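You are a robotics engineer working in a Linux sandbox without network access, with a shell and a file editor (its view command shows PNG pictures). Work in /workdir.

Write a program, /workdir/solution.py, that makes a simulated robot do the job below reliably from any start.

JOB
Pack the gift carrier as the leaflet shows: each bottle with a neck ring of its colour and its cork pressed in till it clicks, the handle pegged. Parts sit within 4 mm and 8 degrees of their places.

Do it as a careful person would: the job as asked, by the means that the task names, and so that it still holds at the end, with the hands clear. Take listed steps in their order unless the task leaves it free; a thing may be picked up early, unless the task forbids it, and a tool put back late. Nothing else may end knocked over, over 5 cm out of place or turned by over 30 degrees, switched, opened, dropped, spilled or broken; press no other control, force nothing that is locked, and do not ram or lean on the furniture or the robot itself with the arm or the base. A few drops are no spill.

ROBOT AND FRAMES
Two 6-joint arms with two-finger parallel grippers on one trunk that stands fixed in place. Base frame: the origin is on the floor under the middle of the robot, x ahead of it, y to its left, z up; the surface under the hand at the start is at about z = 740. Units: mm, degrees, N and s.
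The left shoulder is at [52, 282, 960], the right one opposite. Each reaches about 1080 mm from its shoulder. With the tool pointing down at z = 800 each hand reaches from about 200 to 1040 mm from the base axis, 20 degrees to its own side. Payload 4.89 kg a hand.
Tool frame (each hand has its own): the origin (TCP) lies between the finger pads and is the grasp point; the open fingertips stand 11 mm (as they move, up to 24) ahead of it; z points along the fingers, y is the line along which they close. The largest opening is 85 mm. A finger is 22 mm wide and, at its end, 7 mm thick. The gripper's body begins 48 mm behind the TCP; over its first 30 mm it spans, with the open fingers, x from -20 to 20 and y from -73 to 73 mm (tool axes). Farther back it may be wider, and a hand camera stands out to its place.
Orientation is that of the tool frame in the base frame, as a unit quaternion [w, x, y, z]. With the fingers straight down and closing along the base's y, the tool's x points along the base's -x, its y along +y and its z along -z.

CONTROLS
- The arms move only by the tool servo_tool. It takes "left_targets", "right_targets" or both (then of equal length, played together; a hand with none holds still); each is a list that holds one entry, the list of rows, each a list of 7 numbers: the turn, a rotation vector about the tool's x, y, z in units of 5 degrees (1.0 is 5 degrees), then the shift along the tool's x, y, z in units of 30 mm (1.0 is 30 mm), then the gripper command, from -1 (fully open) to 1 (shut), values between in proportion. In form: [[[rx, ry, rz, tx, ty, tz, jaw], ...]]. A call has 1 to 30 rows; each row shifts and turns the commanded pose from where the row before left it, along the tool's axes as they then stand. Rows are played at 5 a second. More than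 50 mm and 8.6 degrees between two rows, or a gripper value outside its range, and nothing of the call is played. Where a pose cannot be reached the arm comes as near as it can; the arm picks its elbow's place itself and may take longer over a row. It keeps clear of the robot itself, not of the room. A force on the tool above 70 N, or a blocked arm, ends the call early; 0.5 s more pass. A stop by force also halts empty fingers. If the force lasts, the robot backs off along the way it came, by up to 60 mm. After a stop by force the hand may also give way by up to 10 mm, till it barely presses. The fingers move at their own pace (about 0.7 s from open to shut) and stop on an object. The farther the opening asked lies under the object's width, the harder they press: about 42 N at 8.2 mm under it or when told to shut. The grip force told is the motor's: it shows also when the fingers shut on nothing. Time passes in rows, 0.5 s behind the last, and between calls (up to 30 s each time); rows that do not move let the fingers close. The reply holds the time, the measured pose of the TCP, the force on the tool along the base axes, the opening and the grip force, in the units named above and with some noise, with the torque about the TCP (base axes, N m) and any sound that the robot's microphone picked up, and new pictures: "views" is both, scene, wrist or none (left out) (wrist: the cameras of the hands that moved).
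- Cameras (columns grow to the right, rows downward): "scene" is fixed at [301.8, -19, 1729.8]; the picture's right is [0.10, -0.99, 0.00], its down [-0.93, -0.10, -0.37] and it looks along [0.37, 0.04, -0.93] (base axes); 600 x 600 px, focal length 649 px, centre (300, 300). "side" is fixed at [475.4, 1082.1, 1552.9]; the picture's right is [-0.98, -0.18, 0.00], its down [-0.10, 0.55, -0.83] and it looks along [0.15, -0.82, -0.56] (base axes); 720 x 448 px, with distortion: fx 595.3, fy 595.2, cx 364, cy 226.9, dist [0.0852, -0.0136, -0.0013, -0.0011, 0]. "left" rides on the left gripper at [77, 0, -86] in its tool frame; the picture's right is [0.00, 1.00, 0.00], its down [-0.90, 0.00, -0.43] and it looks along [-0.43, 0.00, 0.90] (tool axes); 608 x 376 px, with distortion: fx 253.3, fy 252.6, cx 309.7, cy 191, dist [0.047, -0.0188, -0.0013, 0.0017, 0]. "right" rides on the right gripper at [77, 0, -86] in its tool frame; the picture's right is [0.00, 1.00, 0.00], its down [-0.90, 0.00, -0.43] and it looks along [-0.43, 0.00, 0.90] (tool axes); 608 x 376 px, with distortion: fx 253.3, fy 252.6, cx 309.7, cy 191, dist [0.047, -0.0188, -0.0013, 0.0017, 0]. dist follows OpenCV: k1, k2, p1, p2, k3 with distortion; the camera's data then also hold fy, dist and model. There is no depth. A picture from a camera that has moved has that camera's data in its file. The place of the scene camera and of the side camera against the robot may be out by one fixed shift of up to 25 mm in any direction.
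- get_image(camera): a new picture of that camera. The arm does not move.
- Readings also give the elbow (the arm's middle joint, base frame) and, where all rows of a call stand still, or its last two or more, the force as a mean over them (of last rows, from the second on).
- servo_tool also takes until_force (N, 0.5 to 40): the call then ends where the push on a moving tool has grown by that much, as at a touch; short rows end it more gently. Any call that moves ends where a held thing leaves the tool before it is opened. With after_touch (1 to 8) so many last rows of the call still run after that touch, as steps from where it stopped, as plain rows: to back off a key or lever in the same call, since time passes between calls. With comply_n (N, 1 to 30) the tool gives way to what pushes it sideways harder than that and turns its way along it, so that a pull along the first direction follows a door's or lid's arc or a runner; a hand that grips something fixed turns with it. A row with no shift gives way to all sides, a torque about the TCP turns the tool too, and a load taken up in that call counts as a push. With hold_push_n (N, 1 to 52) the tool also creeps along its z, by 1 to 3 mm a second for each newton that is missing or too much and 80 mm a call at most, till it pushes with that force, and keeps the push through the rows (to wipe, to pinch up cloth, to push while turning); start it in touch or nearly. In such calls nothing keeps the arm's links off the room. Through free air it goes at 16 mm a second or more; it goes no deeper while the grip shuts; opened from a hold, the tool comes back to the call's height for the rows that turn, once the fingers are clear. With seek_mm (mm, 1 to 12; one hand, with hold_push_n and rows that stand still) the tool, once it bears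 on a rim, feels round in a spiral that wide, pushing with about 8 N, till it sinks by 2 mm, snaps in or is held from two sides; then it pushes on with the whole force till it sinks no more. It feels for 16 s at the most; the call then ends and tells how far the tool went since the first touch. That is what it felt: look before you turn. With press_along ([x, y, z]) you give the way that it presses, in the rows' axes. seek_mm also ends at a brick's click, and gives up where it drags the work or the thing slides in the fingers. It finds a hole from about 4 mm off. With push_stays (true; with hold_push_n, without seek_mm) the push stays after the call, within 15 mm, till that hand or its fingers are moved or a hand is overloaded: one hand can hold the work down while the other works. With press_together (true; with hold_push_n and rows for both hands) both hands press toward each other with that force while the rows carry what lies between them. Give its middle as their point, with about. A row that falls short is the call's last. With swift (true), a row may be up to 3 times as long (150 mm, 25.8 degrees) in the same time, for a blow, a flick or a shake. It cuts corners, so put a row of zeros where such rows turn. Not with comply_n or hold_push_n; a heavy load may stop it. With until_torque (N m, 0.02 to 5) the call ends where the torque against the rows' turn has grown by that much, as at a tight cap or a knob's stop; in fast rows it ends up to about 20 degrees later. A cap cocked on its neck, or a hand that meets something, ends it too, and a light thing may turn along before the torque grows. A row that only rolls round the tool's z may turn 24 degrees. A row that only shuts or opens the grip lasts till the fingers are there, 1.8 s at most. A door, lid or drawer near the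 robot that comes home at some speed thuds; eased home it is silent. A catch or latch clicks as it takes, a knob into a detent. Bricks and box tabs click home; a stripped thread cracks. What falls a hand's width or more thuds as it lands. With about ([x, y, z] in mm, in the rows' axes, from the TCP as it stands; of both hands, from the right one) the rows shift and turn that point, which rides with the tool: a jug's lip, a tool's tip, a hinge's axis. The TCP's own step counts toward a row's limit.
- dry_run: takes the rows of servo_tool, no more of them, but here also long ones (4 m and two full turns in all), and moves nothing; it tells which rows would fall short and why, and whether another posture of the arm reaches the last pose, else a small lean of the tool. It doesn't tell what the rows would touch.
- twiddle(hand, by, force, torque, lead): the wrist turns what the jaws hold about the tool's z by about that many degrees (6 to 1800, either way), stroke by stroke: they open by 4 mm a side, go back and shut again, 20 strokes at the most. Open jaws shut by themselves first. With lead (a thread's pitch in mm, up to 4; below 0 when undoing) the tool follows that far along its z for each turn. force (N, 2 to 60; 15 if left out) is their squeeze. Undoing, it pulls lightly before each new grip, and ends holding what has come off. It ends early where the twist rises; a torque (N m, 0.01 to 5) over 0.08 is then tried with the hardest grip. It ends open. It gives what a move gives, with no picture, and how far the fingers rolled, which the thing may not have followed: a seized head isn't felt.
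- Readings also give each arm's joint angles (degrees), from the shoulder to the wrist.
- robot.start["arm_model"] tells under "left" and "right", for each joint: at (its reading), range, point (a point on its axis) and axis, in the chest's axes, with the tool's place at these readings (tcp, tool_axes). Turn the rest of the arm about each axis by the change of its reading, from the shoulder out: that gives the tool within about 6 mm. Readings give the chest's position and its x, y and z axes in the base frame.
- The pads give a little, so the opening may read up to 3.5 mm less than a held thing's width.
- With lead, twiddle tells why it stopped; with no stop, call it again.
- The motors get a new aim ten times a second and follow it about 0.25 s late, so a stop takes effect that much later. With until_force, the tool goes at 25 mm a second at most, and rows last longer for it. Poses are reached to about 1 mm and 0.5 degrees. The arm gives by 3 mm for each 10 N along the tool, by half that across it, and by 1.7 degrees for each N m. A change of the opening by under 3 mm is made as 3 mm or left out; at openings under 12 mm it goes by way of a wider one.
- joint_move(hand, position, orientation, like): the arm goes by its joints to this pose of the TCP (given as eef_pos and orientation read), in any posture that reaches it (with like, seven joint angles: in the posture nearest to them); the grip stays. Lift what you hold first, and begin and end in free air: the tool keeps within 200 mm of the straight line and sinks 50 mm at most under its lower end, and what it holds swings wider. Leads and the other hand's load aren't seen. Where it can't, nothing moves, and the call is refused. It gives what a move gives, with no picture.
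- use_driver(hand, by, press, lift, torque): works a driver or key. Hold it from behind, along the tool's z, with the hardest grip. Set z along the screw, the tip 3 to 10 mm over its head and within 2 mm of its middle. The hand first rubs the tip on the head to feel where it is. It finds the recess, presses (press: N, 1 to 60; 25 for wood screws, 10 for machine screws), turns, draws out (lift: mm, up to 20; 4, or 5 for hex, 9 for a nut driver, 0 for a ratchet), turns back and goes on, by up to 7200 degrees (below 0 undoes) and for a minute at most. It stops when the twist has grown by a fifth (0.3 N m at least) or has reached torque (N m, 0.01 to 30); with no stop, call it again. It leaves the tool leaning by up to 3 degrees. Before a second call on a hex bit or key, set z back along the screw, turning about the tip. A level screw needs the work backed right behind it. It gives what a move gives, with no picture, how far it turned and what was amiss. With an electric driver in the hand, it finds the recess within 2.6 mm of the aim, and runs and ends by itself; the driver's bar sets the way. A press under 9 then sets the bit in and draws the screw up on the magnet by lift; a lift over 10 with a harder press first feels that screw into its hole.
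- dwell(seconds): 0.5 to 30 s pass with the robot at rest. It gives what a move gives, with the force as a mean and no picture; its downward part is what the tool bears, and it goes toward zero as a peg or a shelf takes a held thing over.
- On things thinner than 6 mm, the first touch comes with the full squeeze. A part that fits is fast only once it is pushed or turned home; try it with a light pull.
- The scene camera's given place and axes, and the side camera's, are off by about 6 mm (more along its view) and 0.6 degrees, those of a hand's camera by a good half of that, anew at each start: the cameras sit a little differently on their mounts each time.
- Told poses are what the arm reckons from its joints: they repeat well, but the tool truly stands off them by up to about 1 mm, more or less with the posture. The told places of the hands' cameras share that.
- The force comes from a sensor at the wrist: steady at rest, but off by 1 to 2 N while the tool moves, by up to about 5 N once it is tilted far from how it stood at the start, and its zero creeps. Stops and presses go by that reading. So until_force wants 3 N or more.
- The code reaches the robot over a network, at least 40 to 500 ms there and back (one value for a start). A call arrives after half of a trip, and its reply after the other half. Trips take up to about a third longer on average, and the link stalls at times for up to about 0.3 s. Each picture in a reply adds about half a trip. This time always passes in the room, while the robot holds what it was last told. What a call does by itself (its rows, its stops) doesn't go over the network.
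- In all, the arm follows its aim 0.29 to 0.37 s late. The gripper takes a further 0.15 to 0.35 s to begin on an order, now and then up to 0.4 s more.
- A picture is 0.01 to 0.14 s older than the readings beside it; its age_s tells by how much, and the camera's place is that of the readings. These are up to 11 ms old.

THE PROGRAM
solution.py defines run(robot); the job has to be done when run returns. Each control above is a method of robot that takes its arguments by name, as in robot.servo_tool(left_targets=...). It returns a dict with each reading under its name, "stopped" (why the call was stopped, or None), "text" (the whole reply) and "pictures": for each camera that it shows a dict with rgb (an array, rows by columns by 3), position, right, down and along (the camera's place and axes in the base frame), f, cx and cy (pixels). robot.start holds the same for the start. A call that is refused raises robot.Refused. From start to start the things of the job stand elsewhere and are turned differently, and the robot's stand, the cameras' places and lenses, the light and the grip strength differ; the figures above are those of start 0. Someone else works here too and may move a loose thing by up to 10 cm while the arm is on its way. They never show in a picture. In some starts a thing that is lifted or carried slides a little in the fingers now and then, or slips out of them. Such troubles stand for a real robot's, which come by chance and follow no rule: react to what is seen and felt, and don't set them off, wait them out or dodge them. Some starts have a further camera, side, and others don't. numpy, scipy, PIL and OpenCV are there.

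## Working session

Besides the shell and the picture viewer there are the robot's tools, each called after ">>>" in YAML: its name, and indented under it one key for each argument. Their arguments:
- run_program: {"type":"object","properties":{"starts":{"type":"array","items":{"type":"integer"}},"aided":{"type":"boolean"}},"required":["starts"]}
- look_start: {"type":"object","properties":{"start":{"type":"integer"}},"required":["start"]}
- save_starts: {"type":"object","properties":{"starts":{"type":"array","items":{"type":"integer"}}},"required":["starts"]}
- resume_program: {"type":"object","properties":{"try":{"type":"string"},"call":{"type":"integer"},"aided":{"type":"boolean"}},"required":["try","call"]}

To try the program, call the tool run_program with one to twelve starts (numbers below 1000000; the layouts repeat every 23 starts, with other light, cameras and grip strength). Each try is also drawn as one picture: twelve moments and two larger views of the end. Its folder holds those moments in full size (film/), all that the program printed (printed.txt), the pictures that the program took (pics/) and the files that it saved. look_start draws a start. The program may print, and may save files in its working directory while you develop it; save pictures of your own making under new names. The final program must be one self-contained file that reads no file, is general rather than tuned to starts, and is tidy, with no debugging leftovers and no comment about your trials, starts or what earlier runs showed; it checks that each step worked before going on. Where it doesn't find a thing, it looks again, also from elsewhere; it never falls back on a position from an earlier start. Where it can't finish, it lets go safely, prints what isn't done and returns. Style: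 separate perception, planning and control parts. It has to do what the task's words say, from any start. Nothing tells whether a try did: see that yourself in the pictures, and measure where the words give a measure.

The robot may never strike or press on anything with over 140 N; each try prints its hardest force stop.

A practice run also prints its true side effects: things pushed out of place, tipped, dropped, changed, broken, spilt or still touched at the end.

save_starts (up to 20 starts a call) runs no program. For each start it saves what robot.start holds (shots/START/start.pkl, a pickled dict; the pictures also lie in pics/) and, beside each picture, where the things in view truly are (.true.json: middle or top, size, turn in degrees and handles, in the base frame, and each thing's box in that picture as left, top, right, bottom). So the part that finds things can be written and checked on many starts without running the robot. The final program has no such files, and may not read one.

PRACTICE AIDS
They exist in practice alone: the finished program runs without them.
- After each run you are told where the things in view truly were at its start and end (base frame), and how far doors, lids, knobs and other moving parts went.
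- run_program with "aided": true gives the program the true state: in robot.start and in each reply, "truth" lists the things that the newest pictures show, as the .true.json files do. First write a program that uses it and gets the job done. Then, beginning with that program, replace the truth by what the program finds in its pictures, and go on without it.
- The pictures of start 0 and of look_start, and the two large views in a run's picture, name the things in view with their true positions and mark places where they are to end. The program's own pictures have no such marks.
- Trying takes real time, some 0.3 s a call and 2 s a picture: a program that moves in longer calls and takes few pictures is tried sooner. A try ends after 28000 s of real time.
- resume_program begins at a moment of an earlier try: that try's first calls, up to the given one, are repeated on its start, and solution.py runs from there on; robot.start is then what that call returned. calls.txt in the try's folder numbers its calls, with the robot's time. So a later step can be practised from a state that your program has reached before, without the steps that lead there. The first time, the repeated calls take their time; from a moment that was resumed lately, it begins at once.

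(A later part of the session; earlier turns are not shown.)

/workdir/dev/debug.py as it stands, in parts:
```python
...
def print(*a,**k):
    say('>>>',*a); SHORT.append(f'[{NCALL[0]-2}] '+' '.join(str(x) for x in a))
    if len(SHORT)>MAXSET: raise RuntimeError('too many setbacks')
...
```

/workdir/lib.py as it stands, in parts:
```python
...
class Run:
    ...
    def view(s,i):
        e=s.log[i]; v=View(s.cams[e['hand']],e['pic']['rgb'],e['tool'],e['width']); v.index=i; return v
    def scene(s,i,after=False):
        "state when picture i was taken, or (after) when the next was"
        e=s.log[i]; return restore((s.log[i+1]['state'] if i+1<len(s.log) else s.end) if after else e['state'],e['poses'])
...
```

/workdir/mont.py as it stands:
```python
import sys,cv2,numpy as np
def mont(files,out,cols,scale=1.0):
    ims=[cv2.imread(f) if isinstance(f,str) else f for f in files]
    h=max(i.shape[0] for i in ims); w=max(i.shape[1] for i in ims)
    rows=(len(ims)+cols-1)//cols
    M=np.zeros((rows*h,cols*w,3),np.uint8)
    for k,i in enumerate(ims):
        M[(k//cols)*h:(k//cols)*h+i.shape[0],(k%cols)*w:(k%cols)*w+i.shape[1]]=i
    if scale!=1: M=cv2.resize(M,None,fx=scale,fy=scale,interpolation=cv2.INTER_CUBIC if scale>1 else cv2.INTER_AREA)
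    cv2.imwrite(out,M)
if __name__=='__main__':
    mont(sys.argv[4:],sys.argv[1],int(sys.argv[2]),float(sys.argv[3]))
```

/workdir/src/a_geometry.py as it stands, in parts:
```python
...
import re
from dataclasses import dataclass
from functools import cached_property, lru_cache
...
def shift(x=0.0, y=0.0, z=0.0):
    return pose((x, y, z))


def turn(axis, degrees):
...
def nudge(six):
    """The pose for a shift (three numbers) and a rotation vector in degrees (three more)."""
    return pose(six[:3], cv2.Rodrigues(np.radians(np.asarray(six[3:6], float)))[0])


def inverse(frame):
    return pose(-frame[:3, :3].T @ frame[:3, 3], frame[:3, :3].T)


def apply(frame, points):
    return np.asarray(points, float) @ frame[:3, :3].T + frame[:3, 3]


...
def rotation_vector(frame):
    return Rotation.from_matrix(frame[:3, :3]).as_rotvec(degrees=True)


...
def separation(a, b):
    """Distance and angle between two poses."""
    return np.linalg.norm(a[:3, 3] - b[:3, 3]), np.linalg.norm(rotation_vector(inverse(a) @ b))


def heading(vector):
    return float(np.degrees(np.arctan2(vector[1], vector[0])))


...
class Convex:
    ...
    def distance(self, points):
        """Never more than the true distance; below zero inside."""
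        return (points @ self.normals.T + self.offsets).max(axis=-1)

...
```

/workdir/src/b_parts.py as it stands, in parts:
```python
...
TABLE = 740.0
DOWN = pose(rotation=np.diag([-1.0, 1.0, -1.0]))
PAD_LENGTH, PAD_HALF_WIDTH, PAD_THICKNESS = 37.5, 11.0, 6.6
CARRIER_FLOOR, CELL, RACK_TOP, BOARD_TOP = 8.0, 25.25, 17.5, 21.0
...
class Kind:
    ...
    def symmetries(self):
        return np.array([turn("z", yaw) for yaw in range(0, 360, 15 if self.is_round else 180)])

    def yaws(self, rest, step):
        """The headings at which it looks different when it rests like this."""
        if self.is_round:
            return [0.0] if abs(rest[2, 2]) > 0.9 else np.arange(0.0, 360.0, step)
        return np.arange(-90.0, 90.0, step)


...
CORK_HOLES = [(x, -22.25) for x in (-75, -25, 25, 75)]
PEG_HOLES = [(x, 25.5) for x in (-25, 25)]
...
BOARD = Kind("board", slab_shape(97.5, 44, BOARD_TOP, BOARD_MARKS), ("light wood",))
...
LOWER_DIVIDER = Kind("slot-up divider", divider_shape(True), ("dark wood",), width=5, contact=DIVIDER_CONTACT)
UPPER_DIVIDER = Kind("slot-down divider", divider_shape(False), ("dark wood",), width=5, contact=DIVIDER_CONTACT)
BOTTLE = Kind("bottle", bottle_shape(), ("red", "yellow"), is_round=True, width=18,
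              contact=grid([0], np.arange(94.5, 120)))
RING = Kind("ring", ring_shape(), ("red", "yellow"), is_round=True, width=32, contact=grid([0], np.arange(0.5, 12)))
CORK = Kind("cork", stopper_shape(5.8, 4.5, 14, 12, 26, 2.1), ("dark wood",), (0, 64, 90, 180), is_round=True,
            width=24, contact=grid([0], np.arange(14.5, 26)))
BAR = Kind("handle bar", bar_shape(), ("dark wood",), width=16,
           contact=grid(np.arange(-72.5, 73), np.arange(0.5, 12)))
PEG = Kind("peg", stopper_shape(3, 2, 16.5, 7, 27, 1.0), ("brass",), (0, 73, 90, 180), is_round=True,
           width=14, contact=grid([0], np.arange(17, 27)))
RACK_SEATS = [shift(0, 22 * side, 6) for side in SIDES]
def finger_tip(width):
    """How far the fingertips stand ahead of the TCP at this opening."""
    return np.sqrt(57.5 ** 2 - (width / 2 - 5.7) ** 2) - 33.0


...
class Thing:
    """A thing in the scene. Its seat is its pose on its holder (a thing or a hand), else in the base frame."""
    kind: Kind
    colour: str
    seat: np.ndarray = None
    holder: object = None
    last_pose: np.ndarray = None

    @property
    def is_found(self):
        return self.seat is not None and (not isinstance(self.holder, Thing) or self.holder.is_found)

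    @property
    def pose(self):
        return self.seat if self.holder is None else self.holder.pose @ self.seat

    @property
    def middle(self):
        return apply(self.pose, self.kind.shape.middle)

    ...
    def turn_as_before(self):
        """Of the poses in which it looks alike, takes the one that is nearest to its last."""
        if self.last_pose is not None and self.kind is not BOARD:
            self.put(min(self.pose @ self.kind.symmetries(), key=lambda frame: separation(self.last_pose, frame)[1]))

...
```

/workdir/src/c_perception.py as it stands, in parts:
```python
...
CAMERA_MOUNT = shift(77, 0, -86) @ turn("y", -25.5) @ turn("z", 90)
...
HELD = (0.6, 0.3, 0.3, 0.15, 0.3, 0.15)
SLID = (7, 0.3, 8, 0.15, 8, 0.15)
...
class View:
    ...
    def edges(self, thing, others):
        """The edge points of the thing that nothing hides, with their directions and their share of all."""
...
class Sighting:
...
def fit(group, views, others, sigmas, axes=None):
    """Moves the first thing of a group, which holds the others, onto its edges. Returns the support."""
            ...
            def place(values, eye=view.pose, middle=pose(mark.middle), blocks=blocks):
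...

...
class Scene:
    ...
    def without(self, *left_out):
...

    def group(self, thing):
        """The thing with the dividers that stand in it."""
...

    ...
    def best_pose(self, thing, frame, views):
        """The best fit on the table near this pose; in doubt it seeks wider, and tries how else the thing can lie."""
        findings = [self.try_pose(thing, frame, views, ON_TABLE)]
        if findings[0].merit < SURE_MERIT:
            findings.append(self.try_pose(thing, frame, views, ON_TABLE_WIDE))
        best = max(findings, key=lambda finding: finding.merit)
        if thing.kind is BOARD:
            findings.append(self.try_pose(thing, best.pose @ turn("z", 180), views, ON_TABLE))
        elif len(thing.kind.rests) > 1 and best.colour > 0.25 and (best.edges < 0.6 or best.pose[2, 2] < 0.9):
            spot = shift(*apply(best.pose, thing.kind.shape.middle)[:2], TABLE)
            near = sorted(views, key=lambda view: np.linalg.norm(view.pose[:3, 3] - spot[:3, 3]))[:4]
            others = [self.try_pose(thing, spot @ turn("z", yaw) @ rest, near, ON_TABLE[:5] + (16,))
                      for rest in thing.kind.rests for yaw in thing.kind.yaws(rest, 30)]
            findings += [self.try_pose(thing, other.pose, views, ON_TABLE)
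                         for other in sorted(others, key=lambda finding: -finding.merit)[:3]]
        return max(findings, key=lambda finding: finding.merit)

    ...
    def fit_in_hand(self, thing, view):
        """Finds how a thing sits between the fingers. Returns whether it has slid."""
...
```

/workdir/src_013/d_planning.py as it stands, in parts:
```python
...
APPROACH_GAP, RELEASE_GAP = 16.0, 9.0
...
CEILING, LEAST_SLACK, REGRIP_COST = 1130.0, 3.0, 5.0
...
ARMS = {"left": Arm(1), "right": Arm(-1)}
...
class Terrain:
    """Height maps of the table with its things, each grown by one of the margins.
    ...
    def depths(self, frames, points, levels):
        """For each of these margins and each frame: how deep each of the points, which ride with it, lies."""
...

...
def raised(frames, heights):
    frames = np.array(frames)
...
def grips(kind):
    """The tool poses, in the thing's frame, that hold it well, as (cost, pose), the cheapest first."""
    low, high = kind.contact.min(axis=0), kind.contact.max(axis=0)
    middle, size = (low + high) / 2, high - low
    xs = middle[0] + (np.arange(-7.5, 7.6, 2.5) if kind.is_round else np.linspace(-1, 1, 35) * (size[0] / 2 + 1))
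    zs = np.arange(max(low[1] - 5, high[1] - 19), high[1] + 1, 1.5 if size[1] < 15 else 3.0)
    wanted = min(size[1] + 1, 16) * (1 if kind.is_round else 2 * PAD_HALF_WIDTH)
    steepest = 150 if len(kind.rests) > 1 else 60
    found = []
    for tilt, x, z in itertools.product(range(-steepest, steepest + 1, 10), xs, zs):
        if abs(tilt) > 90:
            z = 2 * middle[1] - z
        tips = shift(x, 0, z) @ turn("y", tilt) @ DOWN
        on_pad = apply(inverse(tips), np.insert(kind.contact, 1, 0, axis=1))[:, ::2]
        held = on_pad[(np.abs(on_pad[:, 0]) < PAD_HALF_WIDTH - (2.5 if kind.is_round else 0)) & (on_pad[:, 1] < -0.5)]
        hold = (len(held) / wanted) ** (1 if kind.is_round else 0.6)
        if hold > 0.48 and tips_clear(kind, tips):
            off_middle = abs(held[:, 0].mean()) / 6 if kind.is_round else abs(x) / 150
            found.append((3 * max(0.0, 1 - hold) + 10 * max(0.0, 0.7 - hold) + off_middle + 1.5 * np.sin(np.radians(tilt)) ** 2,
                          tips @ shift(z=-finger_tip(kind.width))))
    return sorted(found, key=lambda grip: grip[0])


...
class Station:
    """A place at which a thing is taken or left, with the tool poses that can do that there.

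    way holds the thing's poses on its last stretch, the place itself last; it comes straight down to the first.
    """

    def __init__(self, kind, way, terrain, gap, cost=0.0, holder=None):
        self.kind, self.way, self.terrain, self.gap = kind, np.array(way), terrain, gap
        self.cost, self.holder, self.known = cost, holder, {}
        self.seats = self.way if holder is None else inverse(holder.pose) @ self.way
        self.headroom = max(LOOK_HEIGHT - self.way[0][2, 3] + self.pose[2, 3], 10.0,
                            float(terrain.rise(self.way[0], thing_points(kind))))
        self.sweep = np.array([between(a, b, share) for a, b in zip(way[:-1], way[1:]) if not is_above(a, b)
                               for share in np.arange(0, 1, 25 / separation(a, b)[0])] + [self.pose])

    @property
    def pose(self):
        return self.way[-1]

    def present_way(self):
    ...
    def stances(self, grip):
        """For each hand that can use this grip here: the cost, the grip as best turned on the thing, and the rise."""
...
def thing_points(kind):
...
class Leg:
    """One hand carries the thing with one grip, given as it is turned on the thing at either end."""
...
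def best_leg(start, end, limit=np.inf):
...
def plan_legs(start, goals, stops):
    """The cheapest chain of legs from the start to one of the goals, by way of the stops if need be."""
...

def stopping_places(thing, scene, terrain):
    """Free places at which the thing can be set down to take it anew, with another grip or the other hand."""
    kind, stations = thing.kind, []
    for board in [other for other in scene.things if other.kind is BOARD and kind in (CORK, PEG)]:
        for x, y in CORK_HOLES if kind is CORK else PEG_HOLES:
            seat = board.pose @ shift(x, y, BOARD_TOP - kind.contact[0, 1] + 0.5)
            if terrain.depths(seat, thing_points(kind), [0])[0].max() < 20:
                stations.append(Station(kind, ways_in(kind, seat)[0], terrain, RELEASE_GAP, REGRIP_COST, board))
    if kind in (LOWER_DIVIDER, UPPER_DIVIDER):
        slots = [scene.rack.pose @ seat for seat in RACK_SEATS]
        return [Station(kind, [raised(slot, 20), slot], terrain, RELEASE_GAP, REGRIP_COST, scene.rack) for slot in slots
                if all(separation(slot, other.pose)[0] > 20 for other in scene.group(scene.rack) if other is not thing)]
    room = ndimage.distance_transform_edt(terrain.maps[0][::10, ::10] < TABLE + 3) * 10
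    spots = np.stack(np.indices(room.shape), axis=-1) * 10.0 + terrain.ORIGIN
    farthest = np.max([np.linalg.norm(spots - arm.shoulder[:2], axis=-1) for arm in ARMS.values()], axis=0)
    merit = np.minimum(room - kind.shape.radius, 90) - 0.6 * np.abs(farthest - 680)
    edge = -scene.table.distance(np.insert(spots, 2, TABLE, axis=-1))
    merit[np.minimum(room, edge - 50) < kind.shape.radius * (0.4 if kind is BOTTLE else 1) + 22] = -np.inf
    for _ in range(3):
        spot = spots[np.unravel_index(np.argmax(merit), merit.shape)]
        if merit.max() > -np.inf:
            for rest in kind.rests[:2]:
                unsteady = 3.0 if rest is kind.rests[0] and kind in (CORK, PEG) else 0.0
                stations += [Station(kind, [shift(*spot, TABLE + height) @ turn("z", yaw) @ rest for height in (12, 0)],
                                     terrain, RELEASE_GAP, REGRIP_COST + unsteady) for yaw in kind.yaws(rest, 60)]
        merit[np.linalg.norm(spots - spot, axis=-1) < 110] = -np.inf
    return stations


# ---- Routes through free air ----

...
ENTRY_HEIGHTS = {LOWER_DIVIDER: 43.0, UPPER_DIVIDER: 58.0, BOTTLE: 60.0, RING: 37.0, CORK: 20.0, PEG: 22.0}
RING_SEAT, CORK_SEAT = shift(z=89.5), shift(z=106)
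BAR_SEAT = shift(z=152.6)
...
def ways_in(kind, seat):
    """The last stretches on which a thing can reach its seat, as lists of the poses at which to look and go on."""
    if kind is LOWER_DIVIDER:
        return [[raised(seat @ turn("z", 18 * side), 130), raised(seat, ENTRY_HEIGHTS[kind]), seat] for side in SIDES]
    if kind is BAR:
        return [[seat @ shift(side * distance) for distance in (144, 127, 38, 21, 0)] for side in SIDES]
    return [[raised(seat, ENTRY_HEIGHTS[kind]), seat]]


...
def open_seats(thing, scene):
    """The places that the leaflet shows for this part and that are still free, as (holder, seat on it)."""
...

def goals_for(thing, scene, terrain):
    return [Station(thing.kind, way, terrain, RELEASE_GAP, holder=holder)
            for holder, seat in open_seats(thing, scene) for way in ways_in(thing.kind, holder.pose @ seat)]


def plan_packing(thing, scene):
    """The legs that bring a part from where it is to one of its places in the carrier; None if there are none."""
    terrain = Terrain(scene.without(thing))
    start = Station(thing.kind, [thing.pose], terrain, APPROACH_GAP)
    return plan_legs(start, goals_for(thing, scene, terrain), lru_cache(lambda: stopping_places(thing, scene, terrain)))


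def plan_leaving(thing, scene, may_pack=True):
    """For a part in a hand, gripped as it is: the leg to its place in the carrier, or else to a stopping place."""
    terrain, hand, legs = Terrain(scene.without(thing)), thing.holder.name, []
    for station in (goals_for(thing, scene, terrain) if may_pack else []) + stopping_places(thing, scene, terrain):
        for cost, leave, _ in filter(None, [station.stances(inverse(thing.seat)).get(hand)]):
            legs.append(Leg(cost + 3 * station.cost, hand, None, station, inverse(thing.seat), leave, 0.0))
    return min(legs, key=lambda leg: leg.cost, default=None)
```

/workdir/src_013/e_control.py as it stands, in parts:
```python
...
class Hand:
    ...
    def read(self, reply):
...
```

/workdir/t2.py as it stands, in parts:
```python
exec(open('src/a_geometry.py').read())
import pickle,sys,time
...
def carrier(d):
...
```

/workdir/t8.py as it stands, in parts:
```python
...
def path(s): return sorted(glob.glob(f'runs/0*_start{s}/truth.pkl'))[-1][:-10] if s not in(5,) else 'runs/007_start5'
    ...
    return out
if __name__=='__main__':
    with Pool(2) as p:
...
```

```bash
cd /workdir && export OMP_NUM_THREADS=1 OPENBLAS_NUM_THREADS=1 && python3 - <<'E'
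p='src/c_perception.py'; s=open(p).read()
s=s.replace('''            spot = shift(*apply(best.pose, thing.kind.shape.middle)[:2], TABLE)
''','''            spot = shift(*apply(best.pose, thing.kind.shape.middle)[:2], TABLE) @ turn("z", heading(frame[:3, 1]) - 90)
''')
open(p,'w').write(s)
p='src/b_parts.py'; s=open(p).read()
s=s.replace('''        if self.last_pose is not None and self.kind is not BOARD:
''','''        if self.last_pose is not None and self.kind is not BOARD and not self.kind.is_round:
''')
open(p,'w').write(s)
E
cat > t21.py <<'E'
# in-hand fit test: true seat perturbed
from lib import *
from multiprocessing import Pool
cv2.setNumThreads(1)
def one(name):
    r=Run(name); prev=None; out=[]; rng=np.random.default_rng(1)
    for i,e in enumerate(r.log):
        sc=r.scene(i); t=[t for t in sc.things if isinstance(t.holder,FakeHand) and t.holder.name==e['hand']]
        if t and prev is None:
            t=t[0]; v=r.view(i); seat=t.seat.copy(); pads=shift(z=finger_tip(t.kind.width)-6)
            def err(): 
                d=t.seat@inverse(seat); lo=apply(t.pose,[0,0,0] if t.kind is not BAR else [-81*np.sign(apply(inverse(seat),[0,0,0])[0]),0,0]); t2=t.seat; t.seat=seat; lo0=apply(t.pose,[0,0,0] if t.kind is not BAR else [-81*np.sign(apply(inverse(seat),[0,0,0])[0]),0,0]); t.seat=t2
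                return '%.1f/%+.1f/%+.1f'%(np.linalg.norm((lo-lo0)[:2]),(lo-lo0)[2],rotation_vector(d)[1])
            a=fit([t],[v],sc.things,HELD,v.tool@pads); b=fit([t],[v],sc.things,SLID,v.tool@pads)
            o=f'{name[9:]} {i} {t.kind.name[:9]:9s} sh{v.edges(t,sc.things)[2]:.1f} e{a:.2f} {b:.2f} {err():14s}|'
            for p in ((0,0,4,0,0,0),(0,0,-4,0,0,0),(4,0,0,0,0,0),(-3,0,3,0,0,0),(0,0,0,0,5,0)):
                t.seat=pads@nudge(p)@inverse(pads)@seat; s=sc.fit_in_hand(t,v); o+=f' {"S" if s else "-"}{err():14s}'
            out.append((t.kind.name,o))
        prev=t or None
    return out
if __name__=='__main__':
    with Pool(2) as p:
        for k,o in sorted(sum(p.map(one,sys.argv[1:]),[])): print(o)
E
time python3 t21.py 013_start1 013_start15 013_start20
```

```text
1 27 bottle    sh0.9 e0.17 0.39 3.3/+0.2/-0.1 | S3.0/+0.7/-0.3  S3.0/+2.0/-0.7  -3.6/+0.7/-0.0  S3.3/+0.1/-0.0  S3.0/+1.6/-0.6 
1 32 bottle    sh0.9 e0.06 0.32 4.0/+2.1/-1.7 | S3.1/+1.4/-0.8  -0.1/+4.0/+0.0  -3.8/+0.0/-0.0  S2.3/+0.9/-0.2  S3.0/+1.5/-0.9 
1 37 bottle    sh0.8 e0.24 0.30 1.1/+2.9/-0.3 | S1.4/+2.0/+0.1  -1.2/+3.8/-0.0  S1.0/+3.2/-0.3  -1.7/-3.8/-0.0  S1.5/+2.2/+0.1 
1 42 bottle    sh0.9 e0.23 0.26 0.4/+0.7/-0.3 | S0.6/+0.4/-0.1  -0.9/+3.9/-0.0  -4.1/+0.7/+0.0  -2.5/-3.5/-0.0  -9.3/+0.3/+5.0 
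15 27 bottle    sh0.8 e0.22 0.48 4.6/+0.5/+0.2 | S4.7/+0.0/+0.4  S4.3/+1.8/-0.3  -4.3/+0.7/+0.0  S4.8/-0.3/+0.5  S5.2/-0.5/+0.8 
15 32 bottle    sh0.8 e0.23 0.55 3.5/+2.0/+0.2 | S4.6/+1.8/+0.9  S3.4/+2.6/-0.0  -2.8/+0.7/-0.0  S3.5/+1.8/+0.3  S4.9/+2.4/+1.0 
15 37 bottle    sh0.8 e0.37 0.40 0.1/-0.1/-0.5 | S0.4/-0.4/-0.2  S0.1/-0.0/-0.6  S0.2/+0.1/-0.7  S0.3/-0.4/-0.3  S0.5/-0.4/-0.2 
15 42 bottle    sh0.9 e0.37 0.35 8.0/+1.2/-5.5 | -1.5/-3.7/-0.0  S7.8/+1.7/-5.5  S7.9/+1.8/-5.5  -1.9/-3.9/-0.0  S2.8/+1.8/+1.1 
20 27 bottle    sh0.9 e0.18 0.62 2.8/+2.6/-0.0 | S2.7/+2.4/-0.0  S2.7/+2.5/-0.0  S2.8/+2.7/-0.0  S2.7/+2.3/-0.0  S2.7/+2.5/-0.0 
20 32 bottle    sh0.8 e0.40 0.45 2.7/+2.7/+0.7 | S2.6/+2.4/+0.7  S0.4/+1.6/-0.4  S2.7/+3.0/+0.5  S0.3/+1.1/-0.3  S1.1/+2.0/-0.1 
20 37 bottle    sh0.9 e0.21 0.40 0.9/+1.5/-0.8 | S1.2/+1.2/-0.5  S0.8/+1.7/-0.9  S0.9/+1.8/-0.9  S0.9/+1.4/-0.7  -9.7/+0.3/+5.0 
20 42 bottle    sh0.8 e0.31 0.36 1.0/+2.6/-1.5 | S1.1/+2.5/-1.5  S0.4/+2.2/-1.0  S1.1/+2.9/-1.7  -2.3/-3.5/-0.0  -8.8/+0.3/+5.0 
1 72 cork      sh0.7 e0.66 0.77 1.8/-0.9/-1.2 | S1.8/-1.0/-1.1  S1.7/-0.9/-1.2  S1.8/-0.9/-1.2  S1.9/-1.1/-1.1  S1.7/-0.9/-0.9 
1 77 cork      sh0.7 e0.67 0.79 1.9/-1.1/-1.0 | S1.9/-1.1/-1.0  S1.9/-1.1/-1.1  S1.9/-1.1/-1.0  -3.1/-2.9/-0.0  S1.8/-1.0/-0.9 
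1 83 cork      sh0.7 e0.54 0.57 2.3/-0.7/-1.7 | S2.4/-0.8/-1.7  S2.3/-0.5/-2.0  S2.3/-0.6/-1.8  S2.4/-0.8/-1.8  -0.9/+0.2/+5.0 
1 88 cork      sh0.8 e0.74 0.61 1.3/+5.7/+1.0 | S0.5/-0.0/-0.1  S0.7/+7.1/-1.3  S0.2/+0.5/+1.4  S1.7/+4.7/+2.9  -1.5/-0.0/+5.0 
15 67 cork      sh0.7 e0.57 0.68 0.5/-1.2/-0.3 | S0.2/-9.1/-1.0  S0.4/-1.3/-0.4  S0.6/-1.4/-0.1  S0.7/-1.7/+0.3  S2.5/-1.9/+4.8 
15 72 cork      sh0.6 e0.71 0.71 2.4/-0.7/-4.5 | S2.5/-0.8/-4.7  S2.4/-0.6/-4.6  S2.5/-0.7/-4.7  S2.5/-0.8/-4.6  -1.2/+0.2/+5.0 
15 78 cork      sh0.7 e0.83 0.87 0.5/-0.2/+0.5 | S0.6/+0.1/+1.1  S0.6/+0.4/-2.1  S0.6/+0.7/+1.2  S0.0/-0.1/-0.7  -2.2/+0.2/+5.0 
15 83 cork      sh0.6 e0.70 0.70 0.7/+0.3/-0.6 | S2.2/-3.4/-0.6  S0.6/+0.3/-0.4  S0.4/-0.6/+1.3  -2.2/-3.9/-0.0  -1.0/-0.5/+5.0 
20 67 cork      sh0.7 e0.72 0.77 0.1/-0.5/-1.1 | S0.1/-0.5/-1.1  S0.0/-0.5/-1.1  S0.0/-0.5/-1.1  S0.1/-0.6/-1.1  S0.0/-0.5/-1.1 
20 72 cork      sh0.7 e0.60 0.69 0.1/-0.2/-2.1 | S0.2/-0.2/-2.3  S0.0/-0.1/-2.0  S0.1/-0.2/-2.1  S0.1/-0.2/-2.0  S0.0/-0.1/-2.0 
20 77 cork      sh0.7 e0.67 0.71 0.2/-0.6/-2.1 | S0.2/-0.6/-2.0  S0.1/-0.6/-2.3  S0.0/-0.7/-2.6  S0.2/-0.7/-2.1  S0.3/-0.6/-1.9 
20 82 cork      sh0.7 e0.63 0.66 0.2/-0.4/-1.3 | S1.8/-1.1/-5.4  S0.3/-0.3/-1.2  S0.9/-0.8/-3.6  S0.2/-0.4/-1.3  S0.3/-0.2/-1.2 
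1 101 handle ba sh0.6 e0.80 0.80 0.3/+0.2/+0.1 | S0.5/+0.6/+0.4  S0.1/-0.2/-0.2  -4.0/+0.2/-0.0  S1.3/+1.7/+1.1  S1.2/+2.0/+1.2 
1 105 handle ba sh0.6 e0.57 0.83 0.3/-7.8/-2.9 | -0.2/-3.8/+0.0  S0.3/-8.0/-3.0  S0.3/-8.1/-3.1  -2.4/-3.2/-0.0  S0.7/-6.8/-2.3 
1 93 handle ba sh0.6 e0.83 0.85 0.3/-0.1/+0.3 | S0.3/+0.1/+0.4  S0.3/-0.2/+0.2  -4.0/-0.2/-0.1  S0.3/+0.1/+0.4  S0.2/-0.1/+0.3 
1 97 handle ba sh0.6 e0.54 0.83 1.4/-9.5/-3.1 | -0.1/-4.2/-0.1  S0.9/-10.6/-3.7 S0.8/-10.9/-3.9 -2.7/-3.4/-0.1  S1.7/-8.6/-2.6 
15 88 handle ba sh0.6 e0.83 0.85 0.1/+1.7/+1.9 | S0.1/+1.9/+2.2  S0.0/+1.9/+2.1  -4.1/+0.7/+0.0  S0.7/+2.1/+2.5  S0.1/+1.9/+2.2 
20 105 handle ba sh0.5 e0.89 0.91 0.3/-1.6/-0.5 | S0.4/-1.6/-0.4  S0.3/-1.7/-0.6  -4.0/-0.5/-0.1  S0.4/-1.6/-0.4  S0.3/-1.6/-0.5 
20 111 handle ba sh0.5 e0.89 0.90 0.3/-1.3/-0.4 | S0.4/-1.2/-0.3  S0.3/-1.4/-0.5  -4.0/-0.4/-0.1  S0.4/-1.2/-0.3  S0.4/-1.2/-0.3 
20 117 handle ba sh0.5 e0.89 0.90 0.4/-0.9/-0.2 | S0.6/-0.5/+0.1  S0.3/-1.2/-0.4  -4.0/-0.4/-0.1  S0.5/-0.7/-0.1  S0.5/-0.8/-0.1 
20 87 handle ba sh0.5 e0.85 0.89 0.4/-1.7/-0.3 | S0.3/-1.6/-0.2  S0.4/-1.8/-0.4  S0.4/-2.0/-0.4  S0.3/-1.8/-0.3  S0.2/-1.8/-0.3 
20 93 handle ba sh0.5 e0.87 0.90 0.5/-1.5/-0.3 | S0.6/-1.2/-0.1  S0.4/-1.6/-0.3  -4.0/-0.6/-0.2  S0.8/-0.9/+0.1  S0.6/-1.3/-0.2 
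20 99 handle ba sh0.5 e0.89 0.91 0.4/-1.6/-0.4 | S0.5/-1.5/-0.4  S0.4/-1.6/-0.4  -4.0/-0.6/-0.2  S0.5/-1.4/-0.3  S0.5/-1.5/-0.4 
1 47 ring      sh0.8 e0.76 0.77 0.7/+0.2/-0.1 | S0.7/+0.2/-0.2  S0.8/+0.3/-0.1  S0.7/+0.3/-0.1  S0.7/+0.2/-0.2  S0.8/+0.3/-0.0 
1 52 ring      sh0.8 e0.68 0.69 0.4/-0.5/+0.1 | S0.6/-1.1/-0.3  S0.2/+0.0/+0.4  S0.5/-0.9/-0.1  -1.6/-3.7/-0.0  S0.1/+0.4/+0.6 
1 62 ring      sh0.8 e0.69 0.75 1.4/-0.9/-1.2 | S1.6/-1.1/-1.4  S1.4/-0.8/-1.2  S1.4/-1.0/-1.3  S1.5/-1.1/-1.3  S1.2/-0.7/-1.1 
1 67 ring      sh0.8 e0.57 0.64 0.2/+0.7/-1.6 | S0.1/+0.3/-1.5  S0.2/+0.9/-1.5  S0.2/+0.8/-1.5  S0.1/+0.5/-1.6  S0.2/+0.8/-1.4 
15 47 ring      sh0.8 e0.07 0.84 1.0/+3.4/-1.6 | S1.1/+3.4/-1.6  -0.3/+4.0/-0.1  S1.0/+3.5/-1.5  S1.1/+3.3/-1.5  S0.8/+3.6/-1.4 
15 52 ring      sh0.8 e0.80 0.86 1.4/-1.1/-1.2 | S1.5/-1.2/-1.3  S1.3/-1.0/-1.1  S1.4/-1.0/-1.2  S1.5/-1.2/-1.2  S1.2/-0.8/-1.0 
15 57 ring      sh0.8 e0.75 0.79 1.3/-0.8/-1.0 | S1.4/-0.9/-1.1  S1.1/-0.5/-0.9  S1.2/-0.7/-0.9  S1.4/-0.9/-1.1  S1.1/-0.5/-0.7 
15 62 ring      sh0.8 e0.61 0.61 0.6/-0.2/-0.5 | S0.6/-0.3/-1.2  S0.5/-0.1/-0.3  S0.6/-0.2/-0.5  -3.0/-3.0/-0.0  S0.4/-0.0/-0.2 
20 47 ring      sh0.8 e0.80 0.83 0.3/-0.9/-0.9 | S0.4/-1.0/-1.0  S0.3/-0.8/-0.9  S0.3/-0.9/-0.9  S0.4/-0.9/-1.0  S0.3/-0.8/-0.8 
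20 52 ring      sh0.9 e0.81 0.82 0.3/+0.7/-0.1 | S0.4/+0.4/-0.3  S0.3/+0.8/-0.1  S0.4/+0.6/-0.2  S0.4/+0.5/-0.2  S0.3/+0.8/+0.0 
20 57 ring      sh0.8 e0.60 0.66 0.8/+1.7/+0.4 | S0.8/+1.6/+0.4  S1.0/+2.0/+0.6  S1.2/+2.4/+0.8  S0.6/+1.3/+0.2  S0.9/+1.8/+0.6 
20 62 ring      sh0.9 e0.72 0.75 0.3/-0.1/+2.1 | S0.1/-2.0/-3.2  S0.3/+0.4/+2.1  S0.1/-0.1/+1.1  -0.5/-3.8/+0.0  -0.7/-0.5/+4.9 
1 22 slot-down sh0.4 e0.64 0.67 0.3/-1.0/+1.1 | -0.7/-3.9/-0.0  -0.7/+3.9/+0.0  -3.9/-0.7/+0.0  -3.5/-2.4/+0.1  -3.7/-2.4/+5.0 
15 22 slot-down sh0.7 e0.49 0.58 1.0/-0.1/+1.8 | -0.7/-4.0/-0.0  -0.9/+3.9/-0.0  -3.9/+0.7/-0.0  -2.2/-3.5/+0.0  -3.2/+2.7/+5.0 
20 22 slot-down sh0.7 e0.64 0.65 1.5/-0.5/+1.9 | -0.7/-3.9/+0.0  -0.9/+3.9/-0.0  -3.9/+0.7/-0.0  -2.7/-3.5/+0.0  -3.2/+2.7/+5.0 
1 16 slot-up d sh0.5 e0.63 0.71 1.9/-2.2/-1.0 | -0.3/-4.0/-0.0  -0.4/+4.0/-0.0  S1.9/-2.1/-1.1  -3.1/-2.9/-0.0  -4.5/-1.4/+5.0 
15 16 slot-up d sh0.5 e0.66 0.73 1.7/-2.4/-1.1 | -0.5/-4.0/-0.0  -0.5/+4.0/-0.0  S1.4/-2.1/-0.4  -2.9/-3.0/+0.0  -4.7/-1.3/+5.0 
20 16 slot-up d sh0.4 e0.71 0.80 1.6/-1.9/-1.3 | -0.2/-4.0/-0.0  S1.5/-1.9/-1.3  S1.6/-1.9/-1.3  -3.0/-3.0/-0.0  S1.6/-1.9/-1.3 
real	0m11.365s
user	0m15.924s
sys	0m1.190s
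```

```bash
cd /workdir && export OMP_NUM_THREADS=1 OPENBLAS_NUM_THREADS=1 && python3 - <<'E'
p='src/b_parts.py'; s=open(p).read()
s=s.replace('''    last_pose: np.ndarray = None
''','''    last_pose: np.ndarray = None
    is_home: bool = False
''')
open(p,'w').write(s)

p='src/d_planning.py'; s=open(p).read()
s=s.replace('''            off_middle = abs(held[:, 0].mean()) / 6 if kind.is_round else abs(x) / 150
            found.append((3 * max(0.0, 1 - hold) + 10 * max(0.0, 0.7 - hold) + off_middle + 1.5 * np.sin(np.radians(tilt)) ** 2,
                          tips @ shift(z=-finger_tip(kind.width))))
    return sorted(found, key=lambda grip: grip[0])
''','''            tool = tips @ shift(z=-finger_tip(kind.width))
            cost = 3 * max(0.0, 1 - hold) + 10 * max(0.0, 0.7 - hold) + 1.5 * np.sin(np.radians(tilt)) ** 2
            cost += abs(held[:, 0].mean()) / 6 if kind.is_round else abs(x) / 100
            if kind is BAR and abs(x) > 20 and not in_sight(apply(inverse(tool), (-81 * np.sign(x), 0, 6))):
                cost += 4
            found.append((cost, tool))
    return sorted(found, key=lambda grip: grip[0])


def in_sight(point):
    """Whether the hand's camera sees this point of the tool's x-z plane, past the palm."""
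    x, _, z = point - CAMERA_MOUNT[:3, 3]
    return -8 < np.degrees(np.arctan2(-x, z)) < 54
''')
s=s.replace('''    way holds the thing's poses on its last stretch, the place itself last; it comes straight down to the first.
    """

    def __init__(self, kind, way, terrain, gap, cost=0.0, holder=None):
        self.kind, self.way, self.terrain, self.gap = kind, np.array(way), terrain, gap
        self.cost, self.holder, self.known = cost, holder, {}
''','''    way holds the thing's poses on its last stretch, the place itself last; it comes straight down to the first.
    The fingers open by gap there. With a drop, they let go that far above the place.
    """

    def __init__(self, kind, way, terrain, gap, cost=0.0, holder=None, drop=0.0):
        self.kind, self.terrain, self.gap, self.holder, self.drop = kind, terrain, gap, holder, drop
        way = [*way[:-1], raised(way[-1], drop)]
        self.way, self.cost, self.known = np.array(way), cost + (1 + drop / 4 if drop else 0), {}
''')
old=s[s.index('def stopping_places'):s.index('# ---- Routes through free air')]
new='''def stopping_places(thing, scene, terrain, drop=0.0):
    """Free places at which the thing can be set down to take it anew, with another grip or the other hand."""
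    kind, stations = thing.kind, []

    def add(way, holder=None, cost=0.0):
        stations.append(Station(kind, way, terrain, RELEASE_GAP, REGRIP_COST + cost, holder, drop))

    if kind in (LOWER_DIVIDER, UPPER_DIVIDER):
        for slot in (scene.rack.pose @ seat for seat in RACK_SEATS):
            if all(separation(slot, other.pose)[0] > 20 for other in scene.group(scene.rack) if other is not thing):
                add([raised(slot, 20), slot], scene.rack)
        return stations
    for board in [other for other in scene.things if other.kind is BOARD and kind in (CORK, PEG)]:
        for x, y in CORK_HOLES if kind is CORK else PEG_HOLES:
            seat = board.pose @ shift(x, y, BOARD_TOP - kind.contact[0, 1] + 0.5)
            if terrain.depths(seat, thing_points(kind), [0])[0].max() < 20:
                add(ways_in(kind, seat)[0], board)
    for spot in free_spots(kind, scene, terrain):
        for tilt, rest in zip(kind.tilts, kind.rests):
            for yaw in kind.yaws(rest, 60) if tilt in (0, 90) else ():
                add([shift(*spot, TABLE + height) @ turn("z", yaw) @ rest for height in (16, 0)],
                    cost=3.0 if tilt == 0 and kind in (CORK, PEG) else 0.0)
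    return stations


def free_spots(kind, scene, terrain):
    """Up to three roomy spots on the table that both hands reach well."""
    room = ndimage.distance_transform_edt(terrain.maps[0][::10, ::10] < TABLE + 3) * 10
    spots = np.stack(np.indices(room.shape), axis=-1) * 10.0 + terrain.ORIGIN
    farthest = np.max([np.linalg.norm(spots - arm.shoulder[:2], axis=-1) for arm in ARMS.values()], axis=0)
    merit = np.minimum(room - kind.shape.radius, 90) - 0.6 * np.abs(farthest - 680)
    edge = -scene.table.distance(np.insert(spots, 2, TABLE, axis=-1))
    merit[np.minimum(room, edge - 50) < kind.shape.radius * (0.4 if kind is BOTTLE else 1) + 22] = -np.inf
    for _ in range(3):
        spot = spots[np.unravel_index(np.argmax(merit), merit.shape)]
        if merit.max() > -np.inf:
            yield spot
        merit[np.linalg.norm(spots - spot, axis=-1) < 110] = -np.inf


'''
s=s.replace(old,new)
s=s.replace('for distance in (144, 127, 38, 21, 0)]','for distance in (145, 128, 39, 23)]')
s=s.replace('''RING_SEAT, CORK_SEAT''','''SAFE_DROPS = {BOTTLE: (0, 5), RING: (0, 6, 14), CORK: (0, 6), PEG: (0, 4, 8)}
RING_SEAT, CORK_SEAT''',1)
old=s[s.index('def goals_for'):]
new='''def goals_for(thing, scene, terrain):
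    return [Station(thing.kind, way, terrain, RELEASE_GAP, holder=holder, drop=drop)
            for drop in SAFE_DROPS.get(thing.kind, [0]) for holder, seat in open_seats(thing, scene)
            for way in ways_in(thing.kind, holder.pose @ seat)]


def plan_packing(thing, scene):
    """The legs that bring a part from where it is to one of its places in the carrier; None if there are none."""
    terrain = Terrain(scene.without(thing))
    start = Station(thing.kind, [thing.pose], terrain, APPROACH_GAP)
    return plan_legs(start, goals_for(thing, scene, terrain), lru_cache(lambda: stopping_places(thing, scene, terrain)))


def plan_leaving(thing, scene, may_pack=True):
    """For a part in a hand, gripped as it is: the leg to its place in the carrier, or else to a stopping place."""
    terrain, hand, grip, legs = Terrain(scene.without(thing)), thing.holder.name, inverse(thing.seat), []
    stations = [station for drop in (0, 5, 10) for station in stopping_places(thing, scene, terrain, drop)]
    for station in stations + (goals_for(thing, scene, terrain) if may_pack else []):
        for cost, leave, _ in filter(None, [station.stances(grip).get(hand)]):
            legs.append(Leg(cost + 2 * station.cost, hand, None, station, grip, leave, 0.0))
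    return min(legs, key=lambda leg: leg.cost, default=None)


def plan_centring(bar, scene):
    """The leg that slides the bar, which rests in both slots, to their middle."""
    terrain = Terrain(scene.without(bar))
    seat = min(scene.carrier.pose @ BAR_SEAT @ BAR.symmetries(), key=lambda frame: separation(frame, bar.pose)[1])
    start, end = (Station(BAR, [frame], terrain, APPROACH_GAP, holder=scene.carrier) for frame in (bar.pose, seat))
    return best_leg(start, end)


def plan_pressing(thing, scene):
    """The hand, and its pose in the thing's frame, that puts shut fingertips on the middle of the thing's top."""
    station = Station(replace(thing.kind, width=0.0), [thing.pose], Terrain(scene.without(thing)), 0.0)
    top, options = thing.kind.shape.corners[:, 2].max(), []
    for tilt in range(-40, 41, 10):
        tool = shift(z=top) @ turn("y", tilt) @ DOWN @ shift(np.sign(tilt) * (PAD_HALF_WIDTH - 1), 0, -finger_tip(0))
        options += [(cost + abs(tilt) / 30, hand, choice) for hand, (cost, choice, _) in station.stances(tool).items()]
    return min(options, key=lambda option: option[0])[1:] if options else None
'''
s=s.replace(old,new)
open(p,'w').write(s)
p='src/a_geometry.py'; s=open(p).read()
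s=s.replace('from dataclasses import dataclass','from dataclasses import dataclass, replace')
open(p,'w').write(s)
E
python3 - <<'E'
import sys; sys.path.insert(0,'/workdir')
from lib import *
for tilt in (-20,20):
    tool = shift(z=26) @ turn("y", tilt) @ DOWN @ shift(np.sign(tilt) * (PAD_HALF_WIDTH - 1), 0, -finger_tip(0))
    print(tilt, apply(tool,[[11,0,finger_tip(0)],[-11,0,finger_tip(0)]]))
for c,g in [g for g in grips(BAR) if abs(apply(g[1],[0,0,finger_tip(16)])[0])>45][:6]: print(round(c,2),apply(g,[0,0,finger_tip(16)]),g[:3,2],g[:3,0])
E
```

```text
-20 [[-0.94  0.   25.66]
 [19.73  0.   33.18]]
20 [[-19.73   0.    33.18]
 [  0.94   0.    25.66]]
0.65 [-47.56   0.    -3.  ] [ 0.34  0.   -0.94] [-0.94  0.   -0.34]
0.65 [-47.56   0.    -1.5 ] [ 0.34  0.   -0.94] [-0.94  0.   -0.34]
0.69 [-51.88   0.    -1.5 ] [ 0.34  0.   -0.94] [-0.94  0.   -0.34]
0.73 [-47.56   0.     0.  ] [ 0.34  0.   -0.94] [-0.94  0.   -0.34]
0.77 [-51.88   0.     0.  ] [ 0.34  0.   -0.94] [-0.94  0.   -0.34]
0.82 [-56.21   0.     0.  ] [ 0.34  0.   -0.94] [-0.94  0.   -0.34]
```

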